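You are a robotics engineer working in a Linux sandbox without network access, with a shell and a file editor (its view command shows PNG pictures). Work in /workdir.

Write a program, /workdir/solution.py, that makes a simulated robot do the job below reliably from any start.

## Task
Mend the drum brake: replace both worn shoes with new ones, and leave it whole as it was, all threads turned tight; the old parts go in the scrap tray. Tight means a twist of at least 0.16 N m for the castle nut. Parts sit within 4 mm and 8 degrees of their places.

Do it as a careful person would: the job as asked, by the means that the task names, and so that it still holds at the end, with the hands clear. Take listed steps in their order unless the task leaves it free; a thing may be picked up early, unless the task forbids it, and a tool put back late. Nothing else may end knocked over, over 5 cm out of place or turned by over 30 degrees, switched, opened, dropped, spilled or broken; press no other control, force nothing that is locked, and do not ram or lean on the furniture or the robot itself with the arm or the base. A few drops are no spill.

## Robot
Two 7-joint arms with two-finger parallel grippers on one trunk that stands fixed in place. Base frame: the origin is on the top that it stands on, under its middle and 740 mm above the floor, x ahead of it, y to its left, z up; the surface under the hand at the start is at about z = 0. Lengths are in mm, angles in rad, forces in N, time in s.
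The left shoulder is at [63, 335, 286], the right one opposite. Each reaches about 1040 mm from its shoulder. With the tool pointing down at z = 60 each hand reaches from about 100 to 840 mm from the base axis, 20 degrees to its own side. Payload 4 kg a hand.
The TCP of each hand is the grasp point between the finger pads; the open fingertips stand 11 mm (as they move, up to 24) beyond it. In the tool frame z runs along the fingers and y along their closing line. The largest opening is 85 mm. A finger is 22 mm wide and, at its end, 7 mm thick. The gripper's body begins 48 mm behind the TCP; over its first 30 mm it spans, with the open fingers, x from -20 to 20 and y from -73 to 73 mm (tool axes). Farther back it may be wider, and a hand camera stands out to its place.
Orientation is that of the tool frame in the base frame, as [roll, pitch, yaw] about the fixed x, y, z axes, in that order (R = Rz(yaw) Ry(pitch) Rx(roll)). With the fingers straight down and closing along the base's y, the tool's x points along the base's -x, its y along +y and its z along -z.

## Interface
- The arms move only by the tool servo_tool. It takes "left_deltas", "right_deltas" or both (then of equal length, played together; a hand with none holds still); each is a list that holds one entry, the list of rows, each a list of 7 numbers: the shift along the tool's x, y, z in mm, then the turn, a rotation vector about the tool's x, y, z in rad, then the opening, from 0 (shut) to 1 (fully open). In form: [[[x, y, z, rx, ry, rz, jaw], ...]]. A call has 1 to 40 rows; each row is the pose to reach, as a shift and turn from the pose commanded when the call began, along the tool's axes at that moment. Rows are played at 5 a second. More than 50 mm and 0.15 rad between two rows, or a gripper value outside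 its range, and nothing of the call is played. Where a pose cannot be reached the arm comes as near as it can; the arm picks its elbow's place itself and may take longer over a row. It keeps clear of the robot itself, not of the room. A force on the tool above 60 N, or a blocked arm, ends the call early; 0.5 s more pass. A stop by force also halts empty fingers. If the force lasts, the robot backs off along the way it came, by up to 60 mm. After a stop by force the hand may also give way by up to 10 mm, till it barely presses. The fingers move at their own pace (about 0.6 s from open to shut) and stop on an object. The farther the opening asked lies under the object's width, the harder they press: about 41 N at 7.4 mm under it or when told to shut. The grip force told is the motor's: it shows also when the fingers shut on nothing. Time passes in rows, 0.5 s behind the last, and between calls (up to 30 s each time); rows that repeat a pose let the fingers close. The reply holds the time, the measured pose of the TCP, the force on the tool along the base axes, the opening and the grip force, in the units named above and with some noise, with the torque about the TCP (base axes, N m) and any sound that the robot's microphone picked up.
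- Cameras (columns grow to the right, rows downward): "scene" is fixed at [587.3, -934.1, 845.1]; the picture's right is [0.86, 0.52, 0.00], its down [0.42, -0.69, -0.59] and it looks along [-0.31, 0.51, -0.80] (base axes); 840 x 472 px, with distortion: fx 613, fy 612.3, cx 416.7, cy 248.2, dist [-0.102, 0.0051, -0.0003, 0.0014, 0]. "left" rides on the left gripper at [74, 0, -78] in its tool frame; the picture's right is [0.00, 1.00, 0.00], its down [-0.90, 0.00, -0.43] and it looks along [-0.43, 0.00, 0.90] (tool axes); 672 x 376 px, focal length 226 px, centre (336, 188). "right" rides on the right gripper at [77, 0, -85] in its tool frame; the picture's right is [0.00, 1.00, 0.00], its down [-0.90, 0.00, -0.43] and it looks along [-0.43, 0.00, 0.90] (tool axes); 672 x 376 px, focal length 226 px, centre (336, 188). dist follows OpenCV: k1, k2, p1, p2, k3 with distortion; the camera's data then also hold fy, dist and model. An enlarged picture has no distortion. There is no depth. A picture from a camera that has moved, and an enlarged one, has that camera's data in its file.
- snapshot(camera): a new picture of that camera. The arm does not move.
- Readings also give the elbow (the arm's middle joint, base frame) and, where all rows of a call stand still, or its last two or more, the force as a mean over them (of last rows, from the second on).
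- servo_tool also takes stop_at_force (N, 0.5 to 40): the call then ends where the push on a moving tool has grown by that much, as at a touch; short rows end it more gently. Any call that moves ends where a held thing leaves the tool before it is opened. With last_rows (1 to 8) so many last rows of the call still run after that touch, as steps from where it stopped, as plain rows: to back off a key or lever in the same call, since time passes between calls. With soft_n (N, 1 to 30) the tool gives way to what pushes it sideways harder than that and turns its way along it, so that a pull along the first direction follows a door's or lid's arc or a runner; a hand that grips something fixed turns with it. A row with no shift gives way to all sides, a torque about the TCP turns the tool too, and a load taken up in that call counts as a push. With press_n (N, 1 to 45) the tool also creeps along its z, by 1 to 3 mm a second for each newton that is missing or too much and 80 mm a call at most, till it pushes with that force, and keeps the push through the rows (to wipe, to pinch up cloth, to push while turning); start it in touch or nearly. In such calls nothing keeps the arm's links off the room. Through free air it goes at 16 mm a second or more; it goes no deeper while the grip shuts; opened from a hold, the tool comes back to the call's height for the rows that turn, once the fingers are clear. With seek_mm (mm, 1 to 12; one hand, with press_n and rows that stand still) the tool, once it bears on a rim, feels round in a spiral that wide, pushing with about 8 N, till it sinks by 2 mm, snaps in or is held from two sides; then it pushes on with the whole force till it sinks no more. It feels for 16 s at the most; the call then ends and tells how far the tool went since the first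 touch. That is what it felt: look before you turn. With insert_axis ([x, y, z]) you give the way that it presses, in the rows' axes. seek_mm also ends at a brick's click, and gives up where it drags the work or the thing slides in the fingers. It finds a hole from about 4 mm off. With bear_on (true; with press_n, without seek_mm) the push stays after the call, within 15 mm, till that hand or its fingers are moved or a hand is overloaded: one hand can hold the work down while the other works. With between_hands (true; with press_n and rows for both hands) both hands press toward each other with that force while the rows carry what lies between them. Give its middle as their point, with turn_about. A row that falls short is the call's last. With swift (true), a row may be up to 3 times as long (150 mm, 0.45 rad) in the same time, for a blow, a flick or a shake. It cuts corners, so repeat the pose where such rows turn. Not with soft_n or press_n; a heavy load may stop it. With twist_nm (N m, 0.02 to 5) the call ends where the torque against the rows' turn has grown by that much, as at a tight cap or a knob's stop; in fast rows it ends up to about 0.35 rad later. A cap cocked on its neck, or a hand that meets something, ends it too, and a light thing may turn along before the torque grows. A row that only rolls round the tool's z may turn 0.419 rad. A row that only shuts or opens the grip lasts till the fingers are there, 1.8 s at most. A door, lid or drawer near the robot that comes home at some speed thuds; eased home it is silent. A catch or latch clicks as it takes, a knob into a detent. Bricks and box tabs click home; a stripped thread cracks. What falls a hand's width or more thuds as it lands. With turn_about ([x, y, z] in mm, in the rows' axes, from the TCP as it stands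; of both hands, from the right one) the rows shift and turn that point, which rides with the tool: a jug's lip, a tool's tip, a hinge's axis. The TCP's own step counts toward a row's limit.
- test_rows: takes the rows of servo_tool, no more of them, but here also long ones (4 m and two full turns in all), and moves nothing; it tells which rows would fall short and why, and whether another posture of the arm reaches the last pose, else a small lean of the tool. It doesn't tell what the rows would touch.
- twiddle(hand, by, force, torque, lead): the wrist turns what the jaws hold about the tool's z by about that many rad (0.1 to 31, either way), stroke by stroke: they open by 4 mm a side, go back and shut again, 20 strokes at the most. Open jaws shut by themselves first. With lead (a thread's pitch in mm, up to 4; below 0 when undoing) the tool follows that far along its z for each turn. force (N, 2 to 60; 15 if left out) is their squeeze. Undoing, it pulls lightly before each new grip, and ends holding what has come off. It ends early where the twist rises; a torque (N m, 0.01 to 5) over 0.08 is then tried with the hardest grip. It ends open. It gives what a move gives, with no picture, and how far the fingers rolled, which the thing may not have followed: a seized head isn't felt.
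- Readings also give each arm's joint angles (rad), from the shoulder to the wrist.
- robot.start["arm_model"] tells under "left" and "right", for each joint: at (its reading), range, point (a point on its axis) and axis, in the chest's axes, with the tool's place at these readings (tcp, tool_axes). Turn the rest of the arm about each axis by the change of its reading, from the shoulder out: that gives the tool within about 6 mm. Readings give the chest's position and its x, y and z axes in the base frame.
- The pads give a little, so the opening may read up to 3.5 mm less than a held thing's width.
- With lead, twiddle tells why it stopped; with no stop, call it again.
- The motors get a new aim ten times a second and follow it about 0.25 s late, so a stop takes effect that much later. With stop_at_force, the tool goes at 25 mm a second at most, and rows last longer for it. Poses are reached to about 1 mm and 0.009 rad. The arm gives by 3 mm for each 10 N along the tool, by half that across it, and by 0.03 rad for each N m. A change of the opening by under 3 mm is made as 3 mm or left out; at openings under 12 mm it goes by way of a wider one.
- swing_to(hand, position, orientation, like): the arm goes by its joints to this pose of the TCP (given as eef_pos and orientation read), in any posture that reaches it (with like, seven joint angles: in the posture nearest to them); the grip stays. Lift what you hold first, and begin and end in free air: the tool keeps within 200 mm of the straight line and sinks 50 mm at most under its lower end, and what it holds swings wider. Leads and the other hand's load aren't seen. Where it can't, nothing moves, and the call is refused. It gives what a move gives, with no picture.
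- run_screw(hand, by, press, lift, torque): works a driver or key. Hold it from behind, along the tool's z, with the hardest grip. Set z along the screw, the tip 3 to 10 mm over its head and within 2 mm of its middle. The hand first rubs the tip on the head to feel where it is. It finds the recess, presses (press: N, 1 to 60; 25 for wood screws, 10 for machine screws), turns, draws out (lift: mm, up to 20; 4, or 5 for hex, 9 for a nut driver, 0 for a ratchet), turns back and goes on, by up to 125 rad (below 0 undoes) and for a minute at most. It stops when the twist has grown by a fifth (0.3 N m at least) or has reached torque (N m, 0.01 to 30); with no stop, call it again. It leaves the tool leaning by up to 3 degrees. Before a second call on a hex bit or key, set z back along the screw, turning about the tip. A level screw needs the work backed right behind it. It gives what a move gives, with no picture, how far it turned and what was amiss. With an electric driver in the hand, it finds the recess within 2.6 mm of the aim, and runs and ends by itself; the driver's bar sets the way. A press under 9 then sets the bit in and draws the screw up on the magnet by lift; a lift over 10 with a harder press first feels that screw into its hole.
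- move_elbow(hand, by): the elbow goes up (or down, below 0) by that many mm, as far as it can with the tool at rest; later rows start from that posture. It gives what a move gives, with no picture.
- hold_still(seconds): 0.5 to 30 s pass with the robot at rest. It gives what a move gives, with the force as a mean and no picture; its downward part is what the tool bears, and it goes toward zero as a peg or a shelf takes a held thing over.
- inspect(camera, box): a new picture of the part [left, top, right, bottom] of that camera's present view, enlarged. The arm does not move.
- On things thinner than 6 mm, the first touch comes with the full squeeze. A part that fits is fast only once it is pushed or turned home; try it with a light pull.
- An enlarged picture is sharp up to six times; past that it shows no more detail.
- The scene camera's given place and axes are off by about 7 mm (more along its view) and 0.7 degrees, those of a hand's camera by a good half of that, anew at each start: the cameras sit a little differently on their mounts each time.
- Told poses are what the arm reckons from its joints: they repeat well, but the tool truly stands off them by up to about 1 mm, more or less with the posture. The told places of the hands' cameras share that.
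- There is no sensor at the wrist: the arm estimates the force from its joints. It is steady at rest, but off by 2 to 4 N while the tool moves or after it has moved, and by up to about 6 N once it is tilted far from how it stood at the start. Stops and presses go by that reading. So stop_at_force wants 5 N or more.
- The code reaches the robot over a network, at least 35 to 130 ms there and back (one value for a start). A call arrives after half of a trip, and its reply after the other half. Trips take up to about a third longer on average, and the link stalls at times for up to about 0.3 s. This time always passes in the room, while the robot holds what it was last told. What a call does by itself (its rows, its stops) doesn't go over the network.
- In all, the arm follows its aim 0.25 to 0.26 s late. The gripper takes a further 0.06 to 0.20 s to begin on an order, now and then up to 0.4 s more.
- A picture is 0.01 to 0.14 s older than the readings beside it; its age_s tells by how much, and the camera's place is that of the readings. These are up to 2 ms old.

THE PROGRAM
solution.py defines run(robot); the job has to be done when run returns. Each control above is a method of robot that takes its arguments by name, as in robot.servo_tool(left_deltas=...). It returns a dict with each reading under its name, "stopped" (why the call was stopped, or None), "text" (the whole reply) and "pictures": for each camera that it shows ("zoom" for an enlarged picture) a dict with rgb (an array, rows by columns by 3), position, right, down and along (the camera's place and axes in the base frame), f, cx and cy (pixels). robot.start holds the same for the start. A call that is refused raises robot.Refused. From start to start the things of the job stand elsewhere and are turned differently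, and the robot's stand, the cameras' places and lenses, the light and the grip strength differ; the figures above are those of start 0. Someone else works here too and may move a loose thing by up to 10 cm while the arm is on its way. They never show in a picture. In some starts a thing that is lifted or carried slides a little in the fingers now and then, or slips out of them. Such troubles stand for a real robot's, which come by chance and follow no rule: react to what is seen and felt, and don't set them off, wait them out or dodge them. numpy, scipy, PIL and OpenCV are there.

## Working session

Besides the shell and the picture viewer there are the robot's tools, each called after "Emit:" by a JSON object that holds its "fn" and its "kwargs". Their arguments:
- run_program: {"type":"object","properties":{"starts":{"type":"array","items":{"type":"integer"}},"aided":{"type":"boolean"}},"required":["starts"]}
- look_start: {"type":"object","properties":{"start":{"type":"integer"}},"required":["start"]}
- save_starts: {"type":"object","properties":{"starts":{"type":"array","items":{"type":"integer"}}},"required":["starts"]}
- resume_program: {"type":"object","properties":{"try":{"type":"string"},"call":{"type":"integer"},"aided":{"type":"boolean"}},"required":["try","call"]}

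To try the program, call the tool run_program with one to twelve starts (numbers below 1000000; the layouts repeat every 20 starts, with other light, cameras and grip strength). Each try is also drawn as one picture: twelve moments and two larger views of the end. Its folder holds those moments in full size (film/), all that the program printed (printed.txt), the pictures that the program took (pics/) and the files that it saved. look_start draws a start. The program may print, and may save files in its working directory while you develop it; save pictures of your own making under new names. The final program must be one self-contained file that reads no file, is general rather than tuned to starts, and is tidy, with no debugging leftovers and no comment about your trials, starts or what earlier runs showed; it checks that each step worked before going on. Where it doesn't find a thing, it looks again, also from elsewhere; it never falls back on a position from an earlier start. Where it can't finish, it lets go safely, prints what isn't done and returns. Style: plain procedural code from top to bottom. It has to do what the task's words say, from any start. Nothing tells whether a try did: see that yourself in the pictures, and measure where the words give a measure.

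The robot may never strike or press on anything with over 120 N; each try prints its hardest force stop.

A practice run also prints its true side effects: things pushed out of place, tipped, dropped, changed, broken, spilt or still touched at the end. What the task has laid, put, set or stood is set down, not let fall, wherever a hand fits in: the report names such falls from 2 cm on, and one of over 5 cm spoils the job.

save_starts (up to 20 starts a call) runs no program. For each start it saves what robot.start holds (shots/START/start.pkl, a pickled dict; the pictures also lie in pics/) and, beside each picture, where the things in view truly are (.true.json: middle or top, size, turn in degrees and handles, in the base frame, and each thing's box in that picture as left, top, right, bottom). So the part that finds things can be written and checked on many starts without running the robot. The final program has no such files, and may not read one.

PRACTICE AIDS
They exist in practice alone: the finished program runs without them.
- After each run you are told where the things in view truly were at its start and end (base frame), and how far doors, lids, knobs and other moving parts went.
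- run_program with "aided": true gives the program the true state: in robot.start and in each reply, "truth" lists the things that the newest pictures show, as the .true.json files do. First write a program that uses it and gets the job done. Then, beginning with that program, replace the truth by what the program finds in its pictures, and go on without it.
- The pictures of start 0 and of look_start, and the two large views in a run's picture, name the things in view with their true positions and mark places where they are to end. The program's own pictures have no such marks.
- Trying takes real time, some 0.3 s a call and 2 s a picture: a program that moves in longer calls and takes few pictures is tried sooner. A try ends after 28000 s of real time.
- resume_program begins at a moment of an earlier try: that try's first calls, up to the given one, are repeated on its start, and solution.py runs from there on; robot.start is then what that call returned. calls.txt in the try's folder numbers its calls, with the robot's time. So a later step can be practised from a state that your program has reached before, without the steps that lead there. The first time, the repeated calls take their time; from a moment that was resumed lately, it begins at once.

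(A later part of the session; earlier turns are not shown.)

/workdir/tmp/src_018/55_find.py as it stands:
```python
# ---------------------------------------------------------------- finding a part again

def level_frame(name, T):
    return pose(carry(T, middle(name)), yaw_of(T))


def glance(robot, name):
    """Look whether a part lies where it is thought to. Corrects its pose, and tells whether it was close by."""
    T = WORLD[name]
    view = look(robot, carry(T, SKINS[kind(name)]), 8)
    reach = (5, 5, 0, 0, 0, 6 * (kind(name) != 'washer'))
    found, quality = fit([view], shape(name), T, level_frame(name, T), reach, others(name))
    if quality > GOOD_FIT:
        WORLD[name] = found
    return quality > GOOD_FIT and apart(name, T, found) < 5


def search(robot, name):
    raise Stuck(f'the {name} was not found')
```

```bash
cd /workdir; cat src/30_vis.py src/40_move.py
```

```text
# ---------------------------------------------------------------- pictures

GOOD_FIT = 0.5
CHANCE = 0.22


def make_view(picture, tool=None, opening=None):
    """A picture with its camera; a hand's picture also knows where the fingers were."""
    u, _, vt = np.linalg.svd(np.stack([picture['right'], picture['down'], picture['along']], 1))
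    told = pose(picture['position'])
    told[:3, :3] = u @ vt
    return dict(rgb=np.asarray(picture['rgb']), told=told, tool=tool, opening=opening, dist=picture.get('dist'),
                focal=np.array([picture['f'], picture.get('fy', picture['f'])]),
                centre=np.array([picture['cx'], picture['cy']]))


def camera_of(view):
    return view['told'] if view['tool'] is None else view['told'] @ STATE['hand mount']


def project(view, points):
    camera = camera_of(view)
    local = (np.asarray(points, float) - camera[:3, 3]) @ camera[:3, :3]
    flat = local[..., :2] / np.maximum(local[..., 2:], 1.0)
    if view['dist'] is not None:
        k1, k2, p1, p2, k3 = view['dist']
        x, y = flat[..., 0], flat[..., 1]
        r2 = np.minimum(x * x + y * y, 1.6)
        gain = 1 + r2 * (k1 + r2 * (k2 + r2 * k3))
        flat = np.stack([x * gain + 2 * p1 * x * y + p2 * (r2 + 2 * x * x),
                         y * gain + 2 * p2 * x * y + p1 * (r2 + 2 * y * y)], -1)
    return flat * view['focal'] + view['centre']


def sample(image, pixels):
    """The image's values at pixels of any shape."""
    flat = pixels.reshape(-1, 2).astype(np.float32)
    padded = np.resize(flat, (len(flat) // 512 + 1, 512, 2))
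    values = cv2.remap(image, padded, None, cv2.INTER_LINEAR, borderMode=cv2.BORDER_REPLICATE)
    values = values.reshape(len(padded) * 512, -1)
    return values[:len(flat)].reshape(*pixels.shape[:-1], values.shape[1])


def pixel_size(view, point):
    """How many mm one pixel covers at a point."""
    camera = camera_of(view)
    return float((np.asarray(point) - camera[:3, 3]) @ camera[:3, 2] / view['focal'][0])


def cover(view, clouds):
    """The pixels that the clouds of points cover, each taken as convex."""
    mask = np.zeros(view['rgb'].shape[:2], np.uint8)
    for points in clouds:
        cv2.fillConvexPoly(mask, cv2.convexHull(project(view, points).clip(-2e4, 2e4).astype(np.int32)), 255)
    return mask


def finger_mask(view):
    """The pixels that the hand's own fingers cover."""
    if 'fingers' not in view:
        solids = finger_solids(view['opening']) if view['tool'] is not None else []
        view['fingers'] = cover(view, [carry(view['tool'], skin([s], 100)) for s in solids])
    return view['fingers']


def unhidden(view, pixels):
    """Which pixels lie inside the picture and beside the fingers."""
    inside = ((pixels > 4) & (pixels < np.array(view['rgb'].shape[1::-1]) - 5)).all(-1)
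    return inside & (sample(finger_mask(view), pixels)[..., 0] == 0)


def in_sight(view, points, things):
    """Which points the camera sees past the fingers and past the things, given as (solids, pose)."""
    seen = unhidden(view, project(view, points))
    ways = camera_of(view)[:3, 3] - points
    ways /= np.linalg.norm(ways, axis=1, keepdims=True)
    steps = np.concatenate([[0.6, 1.2, 2, 3, 4.2, 5.5], np.arange(7, 40, 2.0), np.arange(42, 125, 4.0)])
    for solids, T in things:
        rays = points[seen, None] + ways[seen, None] * steps[:, None]
        seen[seen] = (distance(solids, carry(np.linalg.inv(T), rays)) > np.minimum(0.1 * steps - 0.2, 0.4)).all(1)
    return seen


def blur(image, width):
    return cv2.GaussianBlur(image, (0, 0), width).reshape(image.shape)


def shades(view):
    """The picture smoothed, and scaled so that edges in dark and in bright parts count alike."""
    if 'shades' not in view:
        view['shades'] = np.log(blur(view['rgb'].astype(np.float32), 0.9) + 45)
    return view['shades']


def suited(views, solids):
    """The pictures as they best show a part: a spring is told from everything else by being green."""
    if solids is not SPRING:
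        return views
    return [dict(view, shades=np.clip((shades(view)[..., 1:2] - shades(view)[..., ::2]).min(-1, keepdims=True), 0, 0.3))
            for view in views]


def slopes(image):
    return [cv2.Sobel(image, cv2.CV_32F, 1 - k, k, scale=0.125).reshape(image.shape) for k in (0, 1)]


def trace(view, solids, T, others=(), gap=None):
    """The visible edge points of a part in its own frame, with their normals in the picture."""
    size = pixel_size(view, T[:3, 3])
    eye = carry(np.linalg.inv(T), camera_of(view)[:3, 3])
    points, ways = edges(solids, eye, gap or max(0.8, 7 * size))
    here = project(view, carry(T, points))
    along = project(view, carry(T, points + 0.5 * ways)) - here
    length = np.linalg.norm(along, axis=1)
    keep = in_sight(view, carry(T, points), [(solids, T), *others]) & (length * size > 0.1)
    return dict(view=view, points=points[keep], normals=(along[keep] / length[keep, None])[:, ::-1] * [-1, 1], size=size)


def profiles(line, pixels, reach):
    """The edge strength across each traced point, at every pixel from -reach to reach."""
    normals = line['normals'][:, None, None]
    spots = pixels[:, None, None] + np.arange(-reach, reach + 1)[:, None, None] * normals \
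        + np.array([-1.5, 0, 1.5])[:, None] * normals[..., ::-1] * [1, -1]
    gx, gy = (sample(g, spots).mean(2) for g in slopes(shades(line['view'])))
    across = np.linalg.norm(gx * normals[:, 0, :, :1] + gy * normals[:, 0, :, 1:], axis=-1)
    sideways = np.linalg.norm(gx * normals[:, 0, :, 1:] - gy * normals[:, 0, :, :1], axis=-1)
    return np.maximum(across - 0.7 * sideways, 0)


def nearest_peaks(strength, width):
    """For each profile the offset of its most likely edge, and how clear that edge is."""
    reach = strength.shape[1] // 2
    middle, before, after = strength[:, 1:-1], strength[:, :-2], strength[:, 2:]
    offsets = np.arange(1 - reach, reach) + 0.5 * (after - before) / np.maximum(2 * middle - before - after, 1e-6)
    clear = np.where((middle >= before) & (middle > after), middle ** 2 / (middle ** 2 + 0.02 ** 2), 0)
    best = (clear * middle ** 0.3 * np.exp(-0.5 * (offsets / width) ** 2)).argmax(1)
    rows = np.arange(len(best))
    return np.where(clear[rows, best] > 0, offsets[rows, best], 0), clear[rows, best]


def sensitivity(lines, place, x):
    """Where place(x) draws the traced points, and how far each moves across its edge with each unknown."""
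    here = place(x)
    moved = [place(x + 0.02 * step) for step in np.eye(len(x))]
    return here, [np.stack([((m[k] - here[k]) * line['normals']).sum(1) / 0.02 for m in moved], 1)
                  for k, line in enumerate(lines)]


def sweep(lines, place, x, trials):
    """Of the trial steps from x, the one that lays the traced points best on edges."""
    here, rates = sensitivity(lines, place, x)
    total = np.zeros(len(trials))
    for line, pixels, rate in zip(lines, here, rates):
        if len(pixels):
            every = max(1, len(pixels) // 350)
            offsets = np.rint(rate[::every].astype(np.float32) @ trials.T.astype(np.float32)).astype(np.int32)
            reach = int(np.abs(offsets).max()) + 1
            strength = maximum_filter1d(profiles(line, pixels, reach)[::every], 1 + 2 * int(0.35 / line['size']), axis=1)
            strength = (strength / (strength + 0.04)).astype(np.float32)
            total += np.take_along_axis(strength, offsets + reach, 1).sum(0) * every
    return x + trials[total.argmax()]


def settle(lines, place, x, spread, widths=(1.0, 0.6, 0.4, 0.25, 0.25)):
    """Refine the unknowns x until the traced points lie on edges. Also gives the share of points that do."""
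    start, share = np.array(x, float), 0.0
    for width in widths:
        here, rates = sensitivity(lines, place, x)
        misses, clear, scales = [], [], []
        for line, pixels in zip(lines, here):
            scale = max(width / line['size'], 1.0 + width)
            offsets, quality = nearest_peaks(profiles(line, pixels, int(2.5 * scale) + 2), scale)
            misses.append(offsets / scale)
            clear.append(quality)
            scales.append(np.full(len(pixels), scale))
        misses, clear = np.concatenate(misses), np.concatenate(clear)
        if len(misses) < 12:
            return x, 0.0
        A, step = np.vstack(rates) / np.concatenate(scales)[:, None], np.zeros(len(x))
        for _ in range(5):
            weights = clear / (1 + ((misses - A @ step) / 0.6) ** 2) ** 2
            step = np.linalg.solve(A.T @ (A * weights[:, None]) + np.diag(1 / np.square(spread)),
                                   A.T @ (weights * misses) + (start - x) / np.square(spread))
        x = x + step
        share = float(np.mean(clear * (np.abs(misses - A @ step) < 1.0)))
    return x, share


def fit(views, solids, T, frame, reach, others=()):
    """Fit a part's pose to the pictures. reach bounds its three shifts and three turns, along the axes of frame."""
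    views, free = suited(views, solids), np.flatnonzero(reach)
    reach = np.array(reach, float)[free]

    def moved(x):
        step = np.zeros(6)
        step[free] = x
        return frame @ nudge(step) @ np.linalg.inv(frame) @ T

    def place(x):
        return [project(line['view'], carry(moved(x), line['points'])) for line in lines]

    x = np.zeros(len(free))
    lines = [trace(view, solids, T, others) for view in views]
    if sum(len(line['points']) for line in lines) < 12:
        return T, 0.0
    size = max(np.linalg.norm(carry(np.linalg.inv(frame) @ T, line['points']), axis=1).max(initial=1) for line in lines)
    steps = np.where(free < 3, 0.7, 0.7 * 57 / size)
    steps *= max(1, (np.prod(2 * (reach // steps) + 1) / 20000) ** (1 / len(free)))
    x = sweep(lines, place, x, lattice(reach, steps))
    lines = [trace(view, solids, moved(x), others) for view in views]
    x, share = settle(lines, place, x, reach)
    return moved(x), share


def best_of(pairs, key=1):
    return max(pairs, key=lambda pair: pair[key], default=(None, 0.0))


def ground_grid(centre, reach, grid, z=0.0):
    """Points of a level square round centre, indexed by their steps along y and x."""
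    steps = np.arange(-int(reach / grid), int(reach / grid) + 1) * grid
    return np.stack(np.broadcast_arrays(centre[0] + steps, centre[1] + steps[:, None], z), -1).astype(np.float32)


def edge_field(views, points):
    """How clearly the pictures show an edge at each point of a level grid, and twice its direction, as a complex number."""
    total, count = 0, 0
    for view in views:
        pixels = project(view, points)
        gx, gy = slopes(sample(shades(view), pixels))
        seen = unhidden(view, pixels)
        total = total + seen * ((gx + 1j * gy) ** 2).sum(-1) / ((gx * gx + gy * gy).sum(-1) + 0.04 ** 2)
        count = count + seen
    return (total / np.maximum(count, min(len(views), 2))).astype(np.complex64)


def edge_cells(solids, T, grid):
    """The grid cells of a part's edges as seen from above, each with one of twelve directions."""
    points, ways = edges(solids, carry(np.linalg.inv(T), 500 * UP), 2.5 * grid)
    ways = ways @ T[:3, :3].T
    bare = (distance(solids, points[:, None] + np.outer([1.5, 3, 6, 12, 24], T[2, :3])) > 0.05).all(1)
    cells = np.column_stack([carry(T, points) / grid, (np.arctan2(ways[:, 1], ways[:, 0]) / math.pi * 12 + 6.5) % 12 - 0.5])
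    return np.unique(np.rint(cells[bare & (np.abs(ways[:, 2]) < 0.75)]).astype(int).clip([-99, -99, 0, 0], [99, 99, 99, 11]), axis=0)


def spot(views, solids, poses, centre, reach, grid, rise=0.0, skip=None):
    """For each pose, where within reach of centre and up to rise higher the part matches best: (score, pose), best first.

    Edges on the bench or on known things do not count, nor do those far from both. A pose with few edges proves less.
    """
    views = [dict(view, shades=blur(shades(view), 0.35 * grid / pixel_size(view, centre))) for view in suited(views, solids)]
    models = [edge_cells(solids, T, grid) for T in poses]
    border, half, layers = np.abs(np.vstack(models)[:, :2]).max() + 1, int(reach / grid), int(rise / grid) + 1
    levels, size = np.unique(np.unique(np.vstack(models)[:, 2])[:, None] + np.arange(layers)), 2 * half + 1
    field = np.zeros((12, levels.max() + 1, size + 2 * border, size + 2 * border), np.int16)
    for level in levels[levels > 0]:
        points = ground_grid(centre, (half + border + 0.5) * grid, grid, level * grid)
        gap = np.minimum(gaps(points, 2 * border * grid, skip), level * grid)
        edge = edge_field(views, points) * (gap > 0.6 * grid) * (gap < 2 * border * grid)
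        field[:, level] = np.rint(60 * np.multiply.outer(np.exp(-1j * math.pi / 6 * np.arange(12)), edge).real)
    matches = []
    for T, cells in zip(poses, models):
        score = np.zeros((layers, size, size), np.int16)
        for x, y, z, direction in (cells + [border, border, 0, 0]).tolist():
            score += field[direction, z:z + layers, y:y + size, x:x + size]
        z, y, x = np.unravel_index(score.argmax(), score.shape)
        evidence = (score[z, y, x] / 60 - CHANCE * (len(cells) + 5)) / (max(map(len, models)) + 5)
        matches.append((CHANCE + evidence, shifted(T, centre * [1, 1, 0] + grid * np.array([x - half, y - half, z]))))
    return sorted(matches, key=lambda match: -match[0])


def refine(views, name, T, reach):
    """Fit a part among the known things, widely and then narrowly. A washer has no turn to find."""
    for share in (1, 0.4):
        bounds = share * np.array([*reach[:5], reach[5] * (name != 'washer')])
        T, quality = fit(views, shape(name), T, T @ pose(middle(name)) if reach[2] else pose(carry(T, middle(name))), bounds, others(name))
    return T, quality


def fit_matches(views, name, matches, reach, count):
    """Fit the likeliest matches, a few to each place. Gives (pose, score and quality together), best first."""
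    tried, fits = [], []
    for score, T in matches:
        beside = [U for U in tried if np.linalg.norm(carry(U, middle(name)) - carry(T, middle(name))) < 15]
        if len(tried) < count and len(beside) <= count // 4 and all(apart(name, T, U) > 0.25 * girth(name) for U in beside):
            tried.append(T)
            T, quality = refine(views, name, T, reach)
            fits.append((T, (score + quality) * rests(name, T)))
    return sorted(fits, key=lambda pair: -pair[1])


# ---------------------------------------------------------------- moving the arm

SHOULDER = np.array([60.0, -330.0, 286.0])
HAND_LENGTH = 309.5
LEAST_STRETCH = 240.0
FINGERS_DOWN = pose(pitch=180)
HIGH = 320.0
ALOFT = 400.0
MAP_GRID = 2.0
HAND_CAMERA = pose((77, 0, -85), 90, 0, -25.5)


def note(reply):
    """Keep the readings of a reply."""
    STATE['tool'] = pose(reply['right_eef_pos'], *np.degrees(reply['right_orientation'])[::-1])
    STATE['width'] = reply['right_width']
    STATE['force'] = np.array(reply['right_ft_force'])
    STATE['foot turn'], STATE['wrist roll'] = np.degrees(reply['right_joint angles'])[[0, 6]]
    STATE['elbow'] = np.array(reply['right_elbow'])
    return reply


def spin_between(A, B):
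    """The part of the turn from A to B that is about the vertical."""
    change = B[..., :3, :3] @ A[:3, :3].T
    return np.degrees(np.arctan2(change[..., 1, 0] - change[..., 0, 1], change[..., 0, 0] + change[..., 1, 1]))


def bearing_of(points):
    """The direction from the shoulder to each point, as seen from above."""
    return np.degrees(np.arctan2(points[..., 1] - SHOULDER[1], points[..., 0] - SHOULDER[0]))


def wrist_of(T):
    return T[..., :3, 3] - HAND_LENGTH * T[..., :3, 2]


def posture(T):
    """The wrist's distance from the shoulder, and how far the hand is twisted from facing the arm's foot."""
    wrist = wrist_of(T)
    return np.linalg.norm(wrist - SHOULDER, axis=-1), wrap(spin_between(FINGERS_DOWN, T) - bearing_of(wrist) - 180)


def upright(position, twist):
    """The tool's pose with the fingers straight down and the hand twisted by that much."""
    return pose(position, bearing_of(position) + 180 + twist) @ FINGERS_DOWN


def lift(T, height, step):
    """Poses from T straight up or down to a height."""
    rise = height - T[2, 3]
    return [raised(T, by) for by in np.linspace(0, rise, int(abs(rise) / step) + 2)[1:]]


def way(B, step, turn=8.0):
    """Poses from where the hand is to B. It turns the way round that keeps the wrist's roll within its range."""
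    A = STATE['aim']
    spin = spin_between(A, B)
    lean = Rotation.from_matrix(pose(yaw=-spin)[:3, :3] @ B[:3, :3] @ A[:3, :3].T).as_rotvec(degrees=True)

    def poses(spin, count):
        return [pose(A[:3, 3] + t * (B[:3, 3] - A[:3, 3]), t * spin) @ nudge([0, 0, 0, *(t * lean)]) @ shifted(A, -A[:3, 3])
                for t in np.arange(count + 1) / count]

    rolls = np.unwrap([posture(T)[1] for T in poses(spin, 12)], period=360)
    spin -= 360 * round(rolls[-1] / 360) + 360 * round((STATE['wrist roll'] - rolls[0]) / 360)
    return poses(spin, math.ceil(max(np.linalg.norm(B[:3, 3] - A[:3, 3]) / step, math.hypot(spin, *lean) / turn, 1)))[1:]


def play(robot, path, **options):
    """Move the hand through the poses. Gives why it stopped early, or None."""
    path = path + path[-1:]
    for first in range(0, len(path), 20):
        rows = []
        for T in path[first:first + 20]:
            step = np.linalg.inv(STATE['aim']) @ T
            rows.append([*step[:3, 3].tolist(), *Rotation.from_matrix(step[:3, :3]).as_rotvec().tolist(), STATE['jaw'] / 85])
        reply = note(robot.servo_tool(right_deltas=[rows], **options))
        STATE['aim'] = T
        if reply['stopped'] or 'out of reach' in reply['text']:
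            STATE['aim'] = STATE['tool']
            return reply['stopped'] or 'out of reach'
    miss = np.linalg.inv(T) @ STATE['tool']
    trust = 0.4 if np.linalg.norm(miss[:3, 3]) < 2.5 else 1.0
    STATE['aim'] = T @ nudge(trust * np.array([*miss[:3, 3], *Rotation.from_matrix(miss[:3, :3]).as_rotvec(degrees=True)]))
    return None


def go(robot, T, step=40.0, **options):
    return play(robot, way(T, step), **options)


def rise_to(robot, height):
    """Lift the hand straight up, unless it is that high already."""
    if STATE['aim'][2, 3] < height:
        play(robot, lift(STATE['aim'], height, 15))


def tuck_in_left_arm(robot):
    """Draw the idle left hand straight in towards its foot, out of the right arm's way."""
    T = pose(robot.start['left_eef_pos'], *np.degrees(robot.start['left_orientation'])[::-1])
    foot = SHOULDER * [1, -1, 0]
    spoke = T[:3, 3] * [1, 1, 0] - foot
    shift = (foot + 300 * spoke / np.linalg.norm(spoke) + ALOFT * UP - T[:3, 3]) @ T[:3, :3]
    robot.servo_tool(left_deltas=[[[*(min(k / 14, 1) * shift).tolist(), 0, 0, 0, 1] for k in range(1, 17)]])


def straighten(robot, place):
    """Take the hand high over a place, and swing the arm into its plain posture with the elbow up."""
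    T = upright(place * [1, 1, 0] + ALOFT * UP, 0)
    rise_to(robot, ALOFT)
    if STATE['tool'][2, 3] > HIGH:
        go(robot, T, 20)
        note(robot.swing_to(hand='right', position=T[:3, 3].tolist(), like=[math.radians(bearing_of(place)), 0, 0, 1.6, 0, 1.5, 0],
                            orientation=Rotation.from_matrix(T[:3, :3]).as_euler('xyz').tolist()))
        STATE['aim'] = STATE['tool']


def set_jaw(robot, opening):
    """Open or shut the fingers, and give the opening that they come to."""
    STATE['jaw'] = float(np.clip(opening, 0, 85))
    play(robot, [STATE['aim']])
    return STATE['width']


def room(points, skip=None):
    """How far the points stay from the known things, from the bench and from what may stand beside it."""
    cells = np.rint((points[:, :2] - STATE['map'][0, 0, :2]) / MAP_GRID).astype(int).clip(0, len(STATE['map']) - 1)
    least = min(25.0, (points[:, 2] - STATE['heights'][cells[:, 1], cells[:, 0]]).min())
    return gaps(points, least, skip).min() if least > 0 else least


def headroom(T):
    """How far a pose must rise for the hand and its load to pass freely, and for the arm to reach it."""
    points = hand_skin(round(STATE['width']))[::3]
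    if STATE['held']:
        points = np.vstack([points, carry(np.linalg.inv(STATE['grip']), SKINS[kind(STATE['held'])])])
    points = carry(T, points)
    rise = max(0.0, 40 - points[:, 2].min())
    while (lack := 13 - room(points + rise * UP)) > 0 or posture(raised(T, rise))[0] < LEAST_STRETCH:
        rise += max(lack, 4)
    return rise


def travel(robot, goal):
    """Take the hand to a pose: up, round the arm's foot as low as is free, and down. Gives why it stopped, or None."""
    start, step = STATE['aim'], 12.0 if STATE['held'] else 20.0
    path = [start] + way(goal, step)
    spokes = np.array([T[:3, 3] - SHOULDER for T in path]) * [1, 1, 0]
    lengths = np.linalg.norm(spokes, axis=1, keepdims=True)
    bends = spokes * (np.linspace(lengths[0], lengths[-1], len(path)) / lengths - 1)
    path = [shifted(T, bend + (min(start[2, 3], goal[2, 3]) - T[2, 3]) * UP) for T, bend in zip(path, bends)]
    rises = np.array([headroom(T) for T in path])
    rises[[0, -1]] = np.maximum(rises[[0, -1]], np.array([start[2, 3], goal[2, 3]]) - path[0][2, 3])
    path = [raised(T, (rises - step * np.abs(np.arange(len(path)) - k)).max()) for k, T in enumerate(path)]
    return play(robot, lift(start, path[0][2, 3], step) + path[:1] + path + path[-1:] * 2 + lift(path[-1], goal[2, 3], step))


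def visit(robot, T):
    """Take the hand to a pose, or to the lowest free place above it. Gives why it stopped, or None."""
    bearing = bearing_of(wrist_of(STATE['aim']))
    if not STATE['held'] and abs(STATE['foot turn'] - bearing) > 100:
        straighten(robot, WORLD['brake'][:3, 3])
    elif abs((STATE['elbow'] - SHOULDER) @ unit(bearing + 90)) > 130:
        note(robot.move_elbow(hand='right', by=300))
        STATE['aim'] = STATE['tool']
    stopped = travel(robot, raised(T, headroom(T)))
    if stopped and not (STATE['held'] and STATE['width'] < 5):
        straighten(robot, WORLD['brake'][:3, 3])
        stopped = travel(robot, raised(T, headroom(T)))
    return stopped


def look(robot, points=None, margin=6.0):
    """A picture from the hand, enlarged so that it just shows the points."""
    box = [0, 0, 672, 376]
    if points is not None:
        local = carry(np.linalg.inv(STATE['tool'] @ HAND_CAMERA @ STATE['hand mount']), np.reshape(points, (-1, 3)))
        depth = np.maximum(local[:, 2:], 20)
        pixels, border = local[:, :2] / depth * 226 + [336, 188], margin * 226 / depth
        low, high = (pixels - border).min(0), (pixels + border).max(0)
        half = np.array([336, 188]) * np.clip(((high - low) / [672, 376]).max(), 1 / 6, 1)
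        middle = np.clip((low + high) / 2, half, [672, 376] - half)
        box = np.rint([*(middle - half), *(middle + half)]).astype(int).tolist()
    reply = robot.snapshot(camera='right') if box[2] - box[0] > 640 else robot.inspect(camera='right', box=box)
    picture = reply['pictures'].get('zoom') or reply['pictures']['right']
    return make_view(picture, STATE['tool'], STATE['width'])
```

```bash
cd /workdir; cat src/45_plan.py src/50_survey.py src/55_find.py
```

```text
# ---------------------------------------------------------------- choosing a grip and a place

def grips(width, opening, places, pitches, depths, makeshift=False, rolls=(0,)):
    """Tool poses in a part's frame. The fingers close along each place's y, with their tips each depth past it.

    A part that is taken with a roll about its x turns by that much between the closing fingers.
    """
    held = [(place @ pose(yaw=turn) @ FINGERS_DOWN @ pose(pitch=pitch) @ pose((0, 0, depth - tip_reach(width))), 0.4 * rank)
            for place in places for turn in (0, 180) for pitch in pitches for rank, depth in enumerate(depths)]
    return [dict(pose=pose(roll=roll) @ T, held=T, width=width, opening=opening, makeshift=makeshift, cost=cost + 2 * makeshift)
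            for T, cost in held for roll in rolls]


ALL_ROUND = range(-180, 180, 15)
NUT_FLATS, NUT_CORNERS = ([pose((0, 0, 6), yaw) for yaw in range(first, 180, 60)] for first in (30, 0))
WASHER_RIM, DRUM_HUB = ([pose((0, 0, z), yaw) for yaw in range(0, 180, 15)] for z in (3, 46))
GRIPS = dict(
    nut=grips(24, 38, NUT_FLATS, [0], [4.5]) + grips(24, 36, NUT_FLATS, ALL_ROUND, [7, 4, 1, -2], True)
    + grips(28, 38, NUT_CORNERS, ALL_ROUND, [7, 4, 1, -2], True),
    washer=grips(30, 42, WASHER_RIM, [0], [2]) + grips(30, 38, WASHER_RIM, ALL_ROUND, [7, 2, -1], True),
    drum=grips(40, 58, DRUM_HUB, [-8, 0, 8], [8]) + grips(40, 54, DRUM_HUB, [-30, -15, 0, 15, 30], [6, 2], True),
    spring=grips(12, 15.5, [pose((x, 0, 0)) for x in (-9, -7, 7, 9)], [-18, -14, 0, 14, 18], [0.6], rolls=(-15, -11, 0, 11, 15))
    + grips(12, 15.5, [pose((x, 0, 0), roll=roll) for x in (-16, -8, 0, 8, 16) for roll in range(-90, 91, 45)],
            [-30, -22, -15, 0, 15, 22, 30], [2, 0.5], True, range(-20, 21, 10))
    + grips(12, 15.5, [pose((x, 0, 0), roll=roll) for x in (-24, -21, 21, 24) for roll in range(-90, 91, 45)],
            [-14, -7, 0, 7, 14], [2, 0.5], True, range(-20, 21, 10)),
    shoe=grips(10, 18, [pose(56.3 * unit(a) + 14 * UP, a + 90) for a in (-12, 0, 12)], [-30, -24, -18, -9, 0, 9, 18, 24, 30], [2])
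    + grips(10, 18, [pose(56.3 * unit(a) + 16 * UP, a + 90) for a in range(-20, 21, 10)], range(-70, 71, 10), [2], True)
    + grips(26, 36, [pose(49 * unit(a) + 3 * UP, a + 90) for a in range(-50, 51, 10)], ALL_ROUND, [6, 1], True)
    + grips(22, 32, [pose(56 * unit(a) + 11 * UP, a, 0, 90) for a in range(-60, 61, 10)], ALL_ROUND, [6, 1], True))


def strain(T, openings):
    """How awkward tool poses are for the arm; infinite where it cannot take them."""
    stretch, twist = posture(T)
    lean = np.degrees(np.arccos(np.clip(-T[..., 2, 2], -1, 1)))
    tips = T[..., 2, 3] + 22 * T[..., 2, 2] - 11 * np.abs(T[..., 2, 0]) - (openings / 2 + 7) * np.abs(T[..., 2, 1])
    cost = (lean / 25) ** 2 + (twist / 110) ** 2 + (np.maximum(290 - stretch, 0) / 50) ** 2
    return np.where((stretch > LEAST_STRETCH) & (stretch < 700) & (lean < 48) & (np.abs(twist) < 150) & (tips > 0), cost, np.inf)


def tightness(T, grip, skip):
    """A cost for how narrowly the hand gets to a pose and away, along its fingers and straight up."""
    wide, shut = hand_skin(grip['opening']), hand_skin(grip['width'])
    least = min(room(carry(T, shut), skip[0]), room(carry(T, wide), skip[1])) + 0.7
    for back in (3, 10, 20, 32, 46, 60):
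        if least > 0.9:
            least = min(least, room(carry(T, wide - back * UP), skip[1]), room(carry(T, shut) + back * UP, skip[0]))
    return 1.5 * max(4 - least, 0) + 0.1 * max(10 - least, 0) if least > 0.9 else np.inf


def blocked(poses, openings):
    """A quick test of many tool poses: which put some point of the open hand inside a thing."""
    free = np.ones(len(poses), bool)
    for opening, every in itertools.product(np.unique(openings), (101, 19)):
        rows = np.flatnonzero(free & (openings == opening))
        points = hand_skin(opening)[::every] @ poses[rows, :3, :3].transpose(0, 2, 1) + poses[rows, None, :3, 3]
        free[rows] = gaps(points, 1).min(1) > 0.2
    return ~free


def plan(name, goals, choice):
    """The best of the grips and goals for moving a part, or None. goals are (cost, pose)."""
    if not goals:
        return None
    taken, held, openings, costs = (np.array([grip[key] for grip in choice]) for key in ('pose', 'held', 'opening', 'cost'))
    usable = np.arange(len(choice))
    if name in WORLD:
        costs = costs + strain(WORLD[name] @ taken, openings)
        usable = usable[np.isfinite(costs)]
        usable = usable[~blocked(WORLD[name] @ taken[usable], openings[usable])]
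    totals = np.array([cost + costs[usable] + strain(goal @ held[usable], openings[usable]) for cost, goal in goals])
    taking, best, least, checks = {} if name in WORLD else {0: 0}, None, np.inf, 1500
    for flat in np.argsort(totals, axis=None):
        row, column = divmod(flat, len(usable))
        if totals[row, column] >= least or checks <= 0:
            break
        grip, goal = choice[usable[column]], goals[row][1]
        if column not in taking:
            taking[column], checks = tightness(WORLD[name] @ grip['pose'], grip, (name, None)), checks - 1
        if totals[row, column] + taking[column] < least:
            total, checks = totals[row, column] + taking[column] + tightness(goal @ grip['held'], grip, (name, name)), checks - 1
            if total < least - 0.3:
                best, least, checks = (grip, goal), total, min(checks, 100)
    return best


def free_places(name, count):
    """Places on bare bench with room for a part, as (cost, point): near it, and far from edges and other things."""
    points = STATE['map'][::6, ::6].reshape(-1, 3).astype(float)
    margin = STATE['inland'][::6, ::6].ravel() - girth(name)
    gap = gaps(points + 5 * UP, girth(name) + 40, name) - girth(name)
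    for place in STATE['kept for the drum'] if name != 'drum' else ():
        gap = np.minimum(gap, np.linalg.norm(points - place, axis=1) - girth('drum') - girth(name))
    here = carry(WORLD[name] if name in WORLD else held_pose(), middle(name))
    costs = np.linalg.norm((points - here)[:, :2], axis=1) / 100 \
        + np.maximum(60 - margin, 0) / 25 + np.maximum(38 - gap, 0) / 10 \
        + np.maximum(290 - np.linalg.norm((points - SHOULDER)[:, :2], axis=1), 0) / 30
    costs[(margin < 8) | (gap < 12)] = np.inf
    places = []
    while len(places) < count and np.isfinite(costs.min()):
        places.append((costs.min(), points[costs.argmin()]))
        costs[np.linalg.norm(points - places[-1][1], axis=1) < 30] = np.inf
    return places


def bench_goals(name):
    """Upright poses for a part on the bench. A spring may also lie rolled."""
    return [(cost + abs(roll) / 8, standing(name, pose(yaw=yaw, roll=roll), place)) for cost, place in free_places(name, 8)
            for yaw in range(0, 360, 30) for roll in ((0, -45, 45, -90, 90) if kind(name) == 'spring' else (0,))]


def lies_free(name, T):
    """Whether a part lies on the bench with room round it."""
    points = carry(T, SKINS[kind(name)])
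    return points[:, 2].min() < 3 and abs(T[2, 0]) < 0.1 and room(points + 12 * UP, name) > 5


def in_tray(T):
    """Whether a shoe in that pose lies in the tray."""
    points = carry(np.linalg.inv(WORLD['tray']) @ T, SKINS['shoe'])
    return (np.abs(points[:, :2]) < [85, 80]).all() and points[:, 2].min() < 33


def tray_goals(name):
    """Poses for a shoe in the tray, the ones off its middle first so that another finds room."""
    goals = []
    for x, y, yaw in itertools.product(range(-45, 46, 15), range(-45, 46, 15), range(0, 360, 30)):
        T = WORLD['tray'] @ standing(name, pose(yaw=yaw), np.array([x, y, 4.0]))
        points = carry(np.linalg.inv(WORLD['tray']) @ T, SKINS['shoe'])
        if (np.abs(points[:, :2]) < [75, 70]).all():
            crowded = room(carry(T, SKINS['shoe']) + 6 * UP, name) < 5
            goals.append((8 * crowded - math.hypot(x, y) / 15, raised(T, 27 * crowded)))
    return goals


def regrip_plan(name, goals):
    """A move to the bench that turns a part so that it can be taken to one of the goals, or at least nearer to upright."""
    fitting = np.array([grip['pose'] for grip in GRIPS[kind(name)] if not grip['makeshift'] and any(
        np.isfinite(strain(goal @ grip['held'], grip['opening'])) and np.isfinite(tightness(goal @ grip['held'], grip, (name, name)))
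        for _, goal in goals[:12])]).reshape(-1, 4, 4)
    upright_goals = [(cost + strain(levelled(T) @ fitting, 18).min(initial=np.inf), T) for cost, T in bench_goals(name)]
    turn = shifted(WORLD[name], -WORLD[name][:3, 3])
    tipped = [nudge([0, 0, 0, *(angle * unit(axis))]) @ turn for axis in range(0, 360, 15) for angle in (30, 45, 60, 75)]
    tipped = sorted((T for T in tipped if tilt_of(T) < tilt_of(turn) - 15), key=tilt_of)[:24]
    return plan(name, upright_goals, GRIPS[kind(name)]) or plan(name, [
        (cost + tilt_of(T) / 6, standing(name, pose(yaw=yaw) @ T, place))
        for cost, place in free_places(name, 3) for T in tipped for yaw in range(0, 360, 45)], GRIPS[kind(name)])


# ---------------------------------------------------------------- the first look round

CLOSED_BRAKE = PLATE + [dict(s, z=(s['z'][0] + STACK['drum'], s['z'][1] + STACK['drum'])) for s in DRUM[:3]]


def turns(period, step, z=0.0):
    return [pose((0, 0, z), yaw) for yaw in np.arange(0, period, step)]


def calibrate(views, T):
    """Find how the hand camera sits on its mount, and the brake with its drum, washer and nut. Gives the fit's quality."""
    seen = [fit([view], CLOSED_BRAKE, T, T, (14, 14, 12, 0, 0, 3))[0] for view in views]
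    A = np.vstack([np.hstack([-view['told'][:3, :3], np.eye(3, 2)]) for view in views])
    misses, weights = np.concatenate([U[:3, 3] - T[:3, 3] for U in seen]), np.ones(len(A))
    for _ in range(6):
        x = np.linalg.lstsq(A * weights[:, None], misses * weights, rcond=None)[0]
        weights = 1 / np.hypot(1.5, misses - A @ x)
    STATE['hand mount'] = STATE['hand mount'] @ pose(x[:3])
    WORLD['brake'] = shifted(T, (*x[3:], 0)) @ pose(yaw=np.median([yaw_of(np.linalg.inv(T) @ U) for U in seen]))
    for name, z in STACK.items():
        WORLD[name] = WORLD['brake'] @ pose((0, 0, z))
    names = ['brake', *STACK]
    for widths in ((2, 1.3, 0.8, 0.5), (0.6, 0.4, 0.25, 0.25)):
        for name, period in (('drum', 72), ('nut', 60)):
            WORLD[name] = best_of(fit(views, shape(name), WORLD[name] @ U, WORLD[name], (0, 0, 0, 0, 0, 8), others(name))
                                  for U in turns(period, 12))[0]
        mount, brake = STATE['hand mount'], WORLD['brake']
        lines = [dict(trace(view, shape(name), WORLD[name], others(name)), pose=np.linalg.inv(brake) @ WORLD[name])
                 for view in views for name in names]

        def place(x):
            STATE['hand mount'] = mount @ nudge(x[:6])
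            return [project(line['view'], carry(brake @ pose(x[6:9], x[9]) @ line['pose'], line['points'])) for line in lines]

        x, share = settle(lines, place, np.zeros(10), np.array([3, 3, 3, 0.6, 0.6, 0.6, 3, 3, 0.03, 2]), widths)
        place(x)
        for name in names:
            WORLD[name] = brake @ pose(x[6:9], x[9]) @ np.linalg.inv(brake) @ WORLD[name]
    return share


def find_leaflet(views):
    """Find the leaflet that stands facing the brake, by its face being brighter just inside its rim than just outside."""
    rim = [((x, 0), (0, 18)) for x in range(-180, 181, 40)] + [((210 * k, y), (-18 * k, 0)) for k in (1, -1) for y in range(30, 200, 30)]
    pairs = carry(pose((0, -96.5, 0), roll=60), [[[*np.add(at, k * np.array(step)), 0] for k in (1, -1)] for at, step in rim])
    places, matches = lattice((350, 170, 0), (14, 14, 1)) + (0, 330, 0), []
    for yaw in range(0, 360, 5):
        turned, contrast = pose(WORLD['brake'][:3, 3], yaw), 0
        for view in views:
            pixels = project(view, carry(turned, places[:, None, None] + pairs))
            shade = sample(shades(view)[..., 2], pixels)[..., 0]
            contrast = contrast + (unhidden(view, pixels).all(-1) * (shade[..., 0] - shade[..., 1]).clip(-0.4, 0.4)).sum(1)
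        matches.append((contrast.max(), turned @ pose(places[contrast.argmax()])))
    T, quality = best_of(refine(views, 'leaflet', T, (20, 20, 0, 0, 0, 5)) for _, T in sorted(matches, key=lambda match: -match[0])[:20])
    if quality > GOOD_FIT:
        WORLD['leaflet'] = T


def map_bench(views):
    """Bare bench is where the wood's grain in two pictures agrees. Beyond it anything may stand, the taller the farther."""
    points, grains = ground_grid(WORLD['brake'][:3, 3], 480, MAP_GRID), []
    for view in views:
        pixels = project(view, points)
        image, seen = sample(shades(view), pixels).mean(-1), unhidden(view, pixels)
        grain = blur(image, 0.6) - blur(image, 2)
        grains.append((seen * grain / np.sqrt(blur(grain * grain, 2) + 1e-5), seen))
    bench = np.any([(blur(a * b, 7) > 0.4 * np.sqrt(blur(a * a, 7) * blur(b * b, 7) + 1e-3)) & sees_a & sees_b
                    for (a, sees_a), (b, sees_b) in itertools.combinations(grains, 2)], 0)
    patches = label(bench | (gaps(points + 3 * UP, 30) < 28))[0]
    bench = patches == patches[len(points) // 2, len(points) // 2]
    STATE.update(map=points, inland=distance_transform_edt(np.pad(bench, 1))[1:-1, 1:-1] * MAP_GRID,
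                 heights=np.minimum(2.5 * MAP_GRID * distance_transform_edt(~bench), 290))


def find_brake(robot):
    """Look at the brake from all round, from high up and from close by. Gives the wide pictures."""
    first = [make_view(robot.start['pictures']['scene']), make_view(robot.start['pictures']['right'], STATE['tool'], 85)]
    set_jaw(robot, 0)
    for bearing in (0, -40, 40, -80):
        score, T = best_of((spot([view], CLOSED_BRAKE, turns(90, 5), SHOULDER + (250, 0, 0), 450, 3)[0] for view in first), 0)
        if score > 0.31:
            centre, wide, near = T[:3, 3], [], []
            straighten(robot, centre)
            for twist in (-135, -45, 45, 135):
                go(robot, upright(centre + HIGH * UP, twist) @ pose((100, 0, 0)))
                wide.append(look(robot))
            score, T = spot(wide, CLOSED_BRAKE, turns(90, 3), centre, 50, 2)[0]
        if score > 0.28:
            centre = T[:3, 3]
            go(robot, upright(centre + HIGH * UP, 135))
            for twist, side in ((135, 35), (45, -35), (-45, 35), (-135, -35)):
                go(robot, upright(centre + 180 * UP, twist) @ pose((-10, side, 0)))
                near.append(look(robot, centre + 70 * UP, 85))
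            if calibrate(near + wide, T) > 0.5:
                return wide
            STATE['hand mount'] = np.eye(4)
        straighten(robot, SHOULDER + 350 * unit(bearing))
        go(robot, STATE['aim'] @ pose(yaw=90))
        first = [look(robot), make_view(robot.snapshot(camera='scene')['pictures']['scene'])]
    raise Stuck('the brake was not found')


def survey(robot):
    """Find the brake, the scrap tray, the two new shoes and the bare bench."""
    WORLD['arm'] = pose(SHOULDER * [1, 1, 0])
    tuck_in_left_arm(robot)
    views = find_brake(robot)
    find_leaflet(views)
    centre = WORLD['brake'][:3, 3]
    for bearing in (45, 135, 225, 315):
        for name in ('tray', *NEW_SHOES):
            if name not in WORLD:
                matches = spot(views, shape(name), turns(PERIOD[kind(name)], 5), centre, 430, 2.5)
                T, score = fit_matches(views, name, matches, (5, 5, 0, 0, 0, 10), 6)[0]
                if score > (1.0 if name == 'tray' else 0.8):
                    WORLD[name] = T
        if all(name in WORLD for name in ('tray', *NEW_SHOES)):
            STATE['first views'], STATE['first world'] = views[:4], dict(WORLD)
            return map_bench(views)
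        rise_to(robot, HIGH)
        for twist in (-90, 90):
            go(robot, upright(centre + 130 * unit(bearing) + HIGH * UP, twist))
            views.append(look(robot))
    raise Stuck('the scrap tray or a new shoe was not found')


def inner_parts(brake):
    """Where the worn shoes and the springs belong on a brake."""
    return {f'{which} {name}': brake @ pose(yaw=yaw) @ pose(place) for which, yaw in (('first', 0), ('second', 180))
            for name, place in (('worn shoe', (0, 0, 45)), ('spring', (0, 30.2, 66)))}


def look_inside(robot):
    """Find which way round the shoes and springs lie in the open brake."""
    brake, views = WORLD['brake'], []
    for twist in (-45, 45, 135, -135):
        visit(robot, upright(brake[:3, 3] + 165 * UP, twist) @ pose((-25, 0, 0)))
        views.append(look(robot, brake[:3, 3] + 60 * UP, 70))
        trials = []
        for turned in (brake, brake @ pose(yaw=90)):
            WORLD.update(inner_parts(turned), brake=turned)
            fits = {name: fit(views, shape(name), T, T, (3, 3, 0, 0, 0, 3), others(name)) for name, T in inner_parts(turned).items()}
            good = {name: T for name, (T, quality) in fits.items() if quality > GOOD_FIT}
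            trials.append(({'brake': turned, **inner_parts(turned), **good}, np.mean([q for _, q in fits.values()])))
        found, quality = best_of(trials)
        WORLD.update(found)
        if quality > GOOD_FIT:
            return
    raise Stuck('the shoes and springs were not found in the brake')


# ---------------------------------------------------------------- finding a part again

GREATEST_TILT = dict(nut=180, washer=90, drum=60, spring=90, shoe=180, tray=0)
PERIOD = dict(nut=60, washer=5, drum=72, spring=180, shoe=360, tray=180)


def glance(robot, name):
    """Look whether a part lies as and about where it is thought to, and if so correct its pose."""
    view = look(robot, carry(WORLD[name], SKINS[kind(name)]), 8)
    T, quality = refine([view], name, WORLD[name], (5, 5, 0, 0, 0, 6))
    tilted, if_tilted = refine([view], name, T, (3, 3, 4, 8, 8, 3))
    if quality > GOOD_FIT and (quality > if_tilted - 0.2 or apart(name, T, tilted) < 2.5):
        WORLD[name] = T
    return WORLD[name] is T


def look_from(robot, point, twist, side, points, margin):
    """A picture of the points, taken with the hand over a point but stepped aside."""
    for hub, reach in ((WORLD['brake'][:3, 3], 280), (SHOULDER, 580)):
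        spoke = (point - hub) * [1, 1, 0]
        point = point - spoke * (1 - reach / max(np.linalg.norm(spoke), reach))
    visit(robot, upright(point, twist) @ pose((-30, side, 0)))
    return look(robot, points, margin)


def hunt(robot, name, centre):
    """Look for a part round a place, however it lies and on whatever. Tells whether it is there."""
    centre, size, thought = centre * [1, 1, 0], girth(name), WORLD[name]
    known = np.vstack([carry(T, SKINS[kind(other)]) for other, T in WORLD.items() if other not in (name, 'arm', 'leaflet')])
    top = known[np.abs(known - centre)[:, :2].max(1) < 110 + size, 2].max(initial=0) * (name != 'tray')
    twists = sorted((-135, -45, 45, 135), reverse=bool(STATE['wrist roll'] > 0))
    views = [look_from(robot, centre + (150 + size) * UP, twist, 70, [centre, centre + top * UP], 100 + size) for twist in twists]
    poses = [standing(name, pose(yaw=yaw, pitch=tilt) @ pose(yaw=spin), np.zeros(3))
             for tilt in range(0, GREATEST_TILT[kind(name)] + 1, 15)
             for yaw in np.linspace(0, 360, max(1, round(24 * unit(tilt)[1])), endpoint=False)
             for spin in range(0, PERIOD[kind(name)], 15 if tilt % 180 else 5)]
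    matches = spot(views, shape(name), poses, centre, 110, np.clip(size / 20, 1.8, 3), top + 3, name)
    fits = fit_matches(views, name, matches, (3, 3, 3, 9, 9, 9), 16)
    for likely, score in fits[:2]:
        if score > 0.6:
            WORLD[name], point = likely, carry(likely, middle(name))
            close = [look_from(robot, point + (50 + size) * UP, twists[-1] / 3, side, point, size + 10) for side in (-45, 45)]
            T, quality = best_of(refine(close, name, T, (2, 2, 2, 7, 7, 7)) for T, rival in fits[:6] if rival > score - 0.2)
            level, if_level = refine(close, name, grounded(name, levelled(T)), (2, 2, 0, 0, 0, 3))
            if tilt_of(T) < 20 and if_level > quality - 0.08:
                T = level
            if quality > GOOD_FIT:
                T = grounded(name, T)
                spins = range(0, 360, 72) if name == 'drum' else (0,)
                WORLD[name] = min((T @ pose(yaw=spin) for spin in spins), key=lambda U: abs(wrap(yaw_of(U) - yaw_of(thought))))
                return True
    WORLD[name] = thought
    return False


def changed_places(robot, name):
    """The places on the bench that differ most from the first pictures, apart from where known things are or were."""
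    points, total, count = STATE['map'] + 5 * UP, 0, 0
    things = [*STATE['first world'].items(), *(item for item in WORLD.items() if item[0] != name)]
    for before in STATE['first views']:
        visit(robot, before['tool'])
        now = look(robot)
        covered = cover(now, [carry(T, SKINS[kind(thing)]) for thing, T in things])
        pixels = project(now, points)
        seen = unhidden(now, pixels) & (sample(cv2.dilate(covered, np.ones((5, 5))), pixels)[..., 0] == 0)
        change = (sample(shades(now), pixels) - sample(shades(before), project(before, points))) * seen[..., None]
        total = total + seen * np.sqrt(blur(np.linalg.norm(blur(change, 1.5) - blur(change, 10), axis=-1), 3))
        count = count + seen
    change, places = total / (count + 0.5) * (STATE['heights'] < 100), []
    for _ in range(3):
        places.append(points.reshape(-1, 3)[change.argmax()].astype(float))
        change[np.linalg.norm(points - places[-1], axis=-1) < 100] = 0
    return places


def search(robot, name):
    """Find a part that is not where it was thought to be: there about, where the bench has changed, or on the larger things."""
    last, STATE['jaw'] = carry(WORLD[name], middle(name)), 0.0
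    if not hunt(robot, name, last):
        places = changed_places(robot, name) + [WORLD[other][:3, 3] for other in ('brake', 'drum', 'tray') if other in WORLD]
        if not any(hunt(robot, name, place) for place in places):
            raise Stuck(f'the {name} was not found')


def find(robot, name):
    """Look at a part from above, and search for it if it is not there. Tells whether it took a search."""
    point = carry(WORLD[name], middle(name))
    visit(robot, upright(point + (75 + girth(name) / 2) * UP, np.clip(posture(STATE['aim'])[1], -135, 135)) @ pose((-30, 0, 0)))
    if glance(robot, name):
        return False
    search(robot, name)
    return True
```

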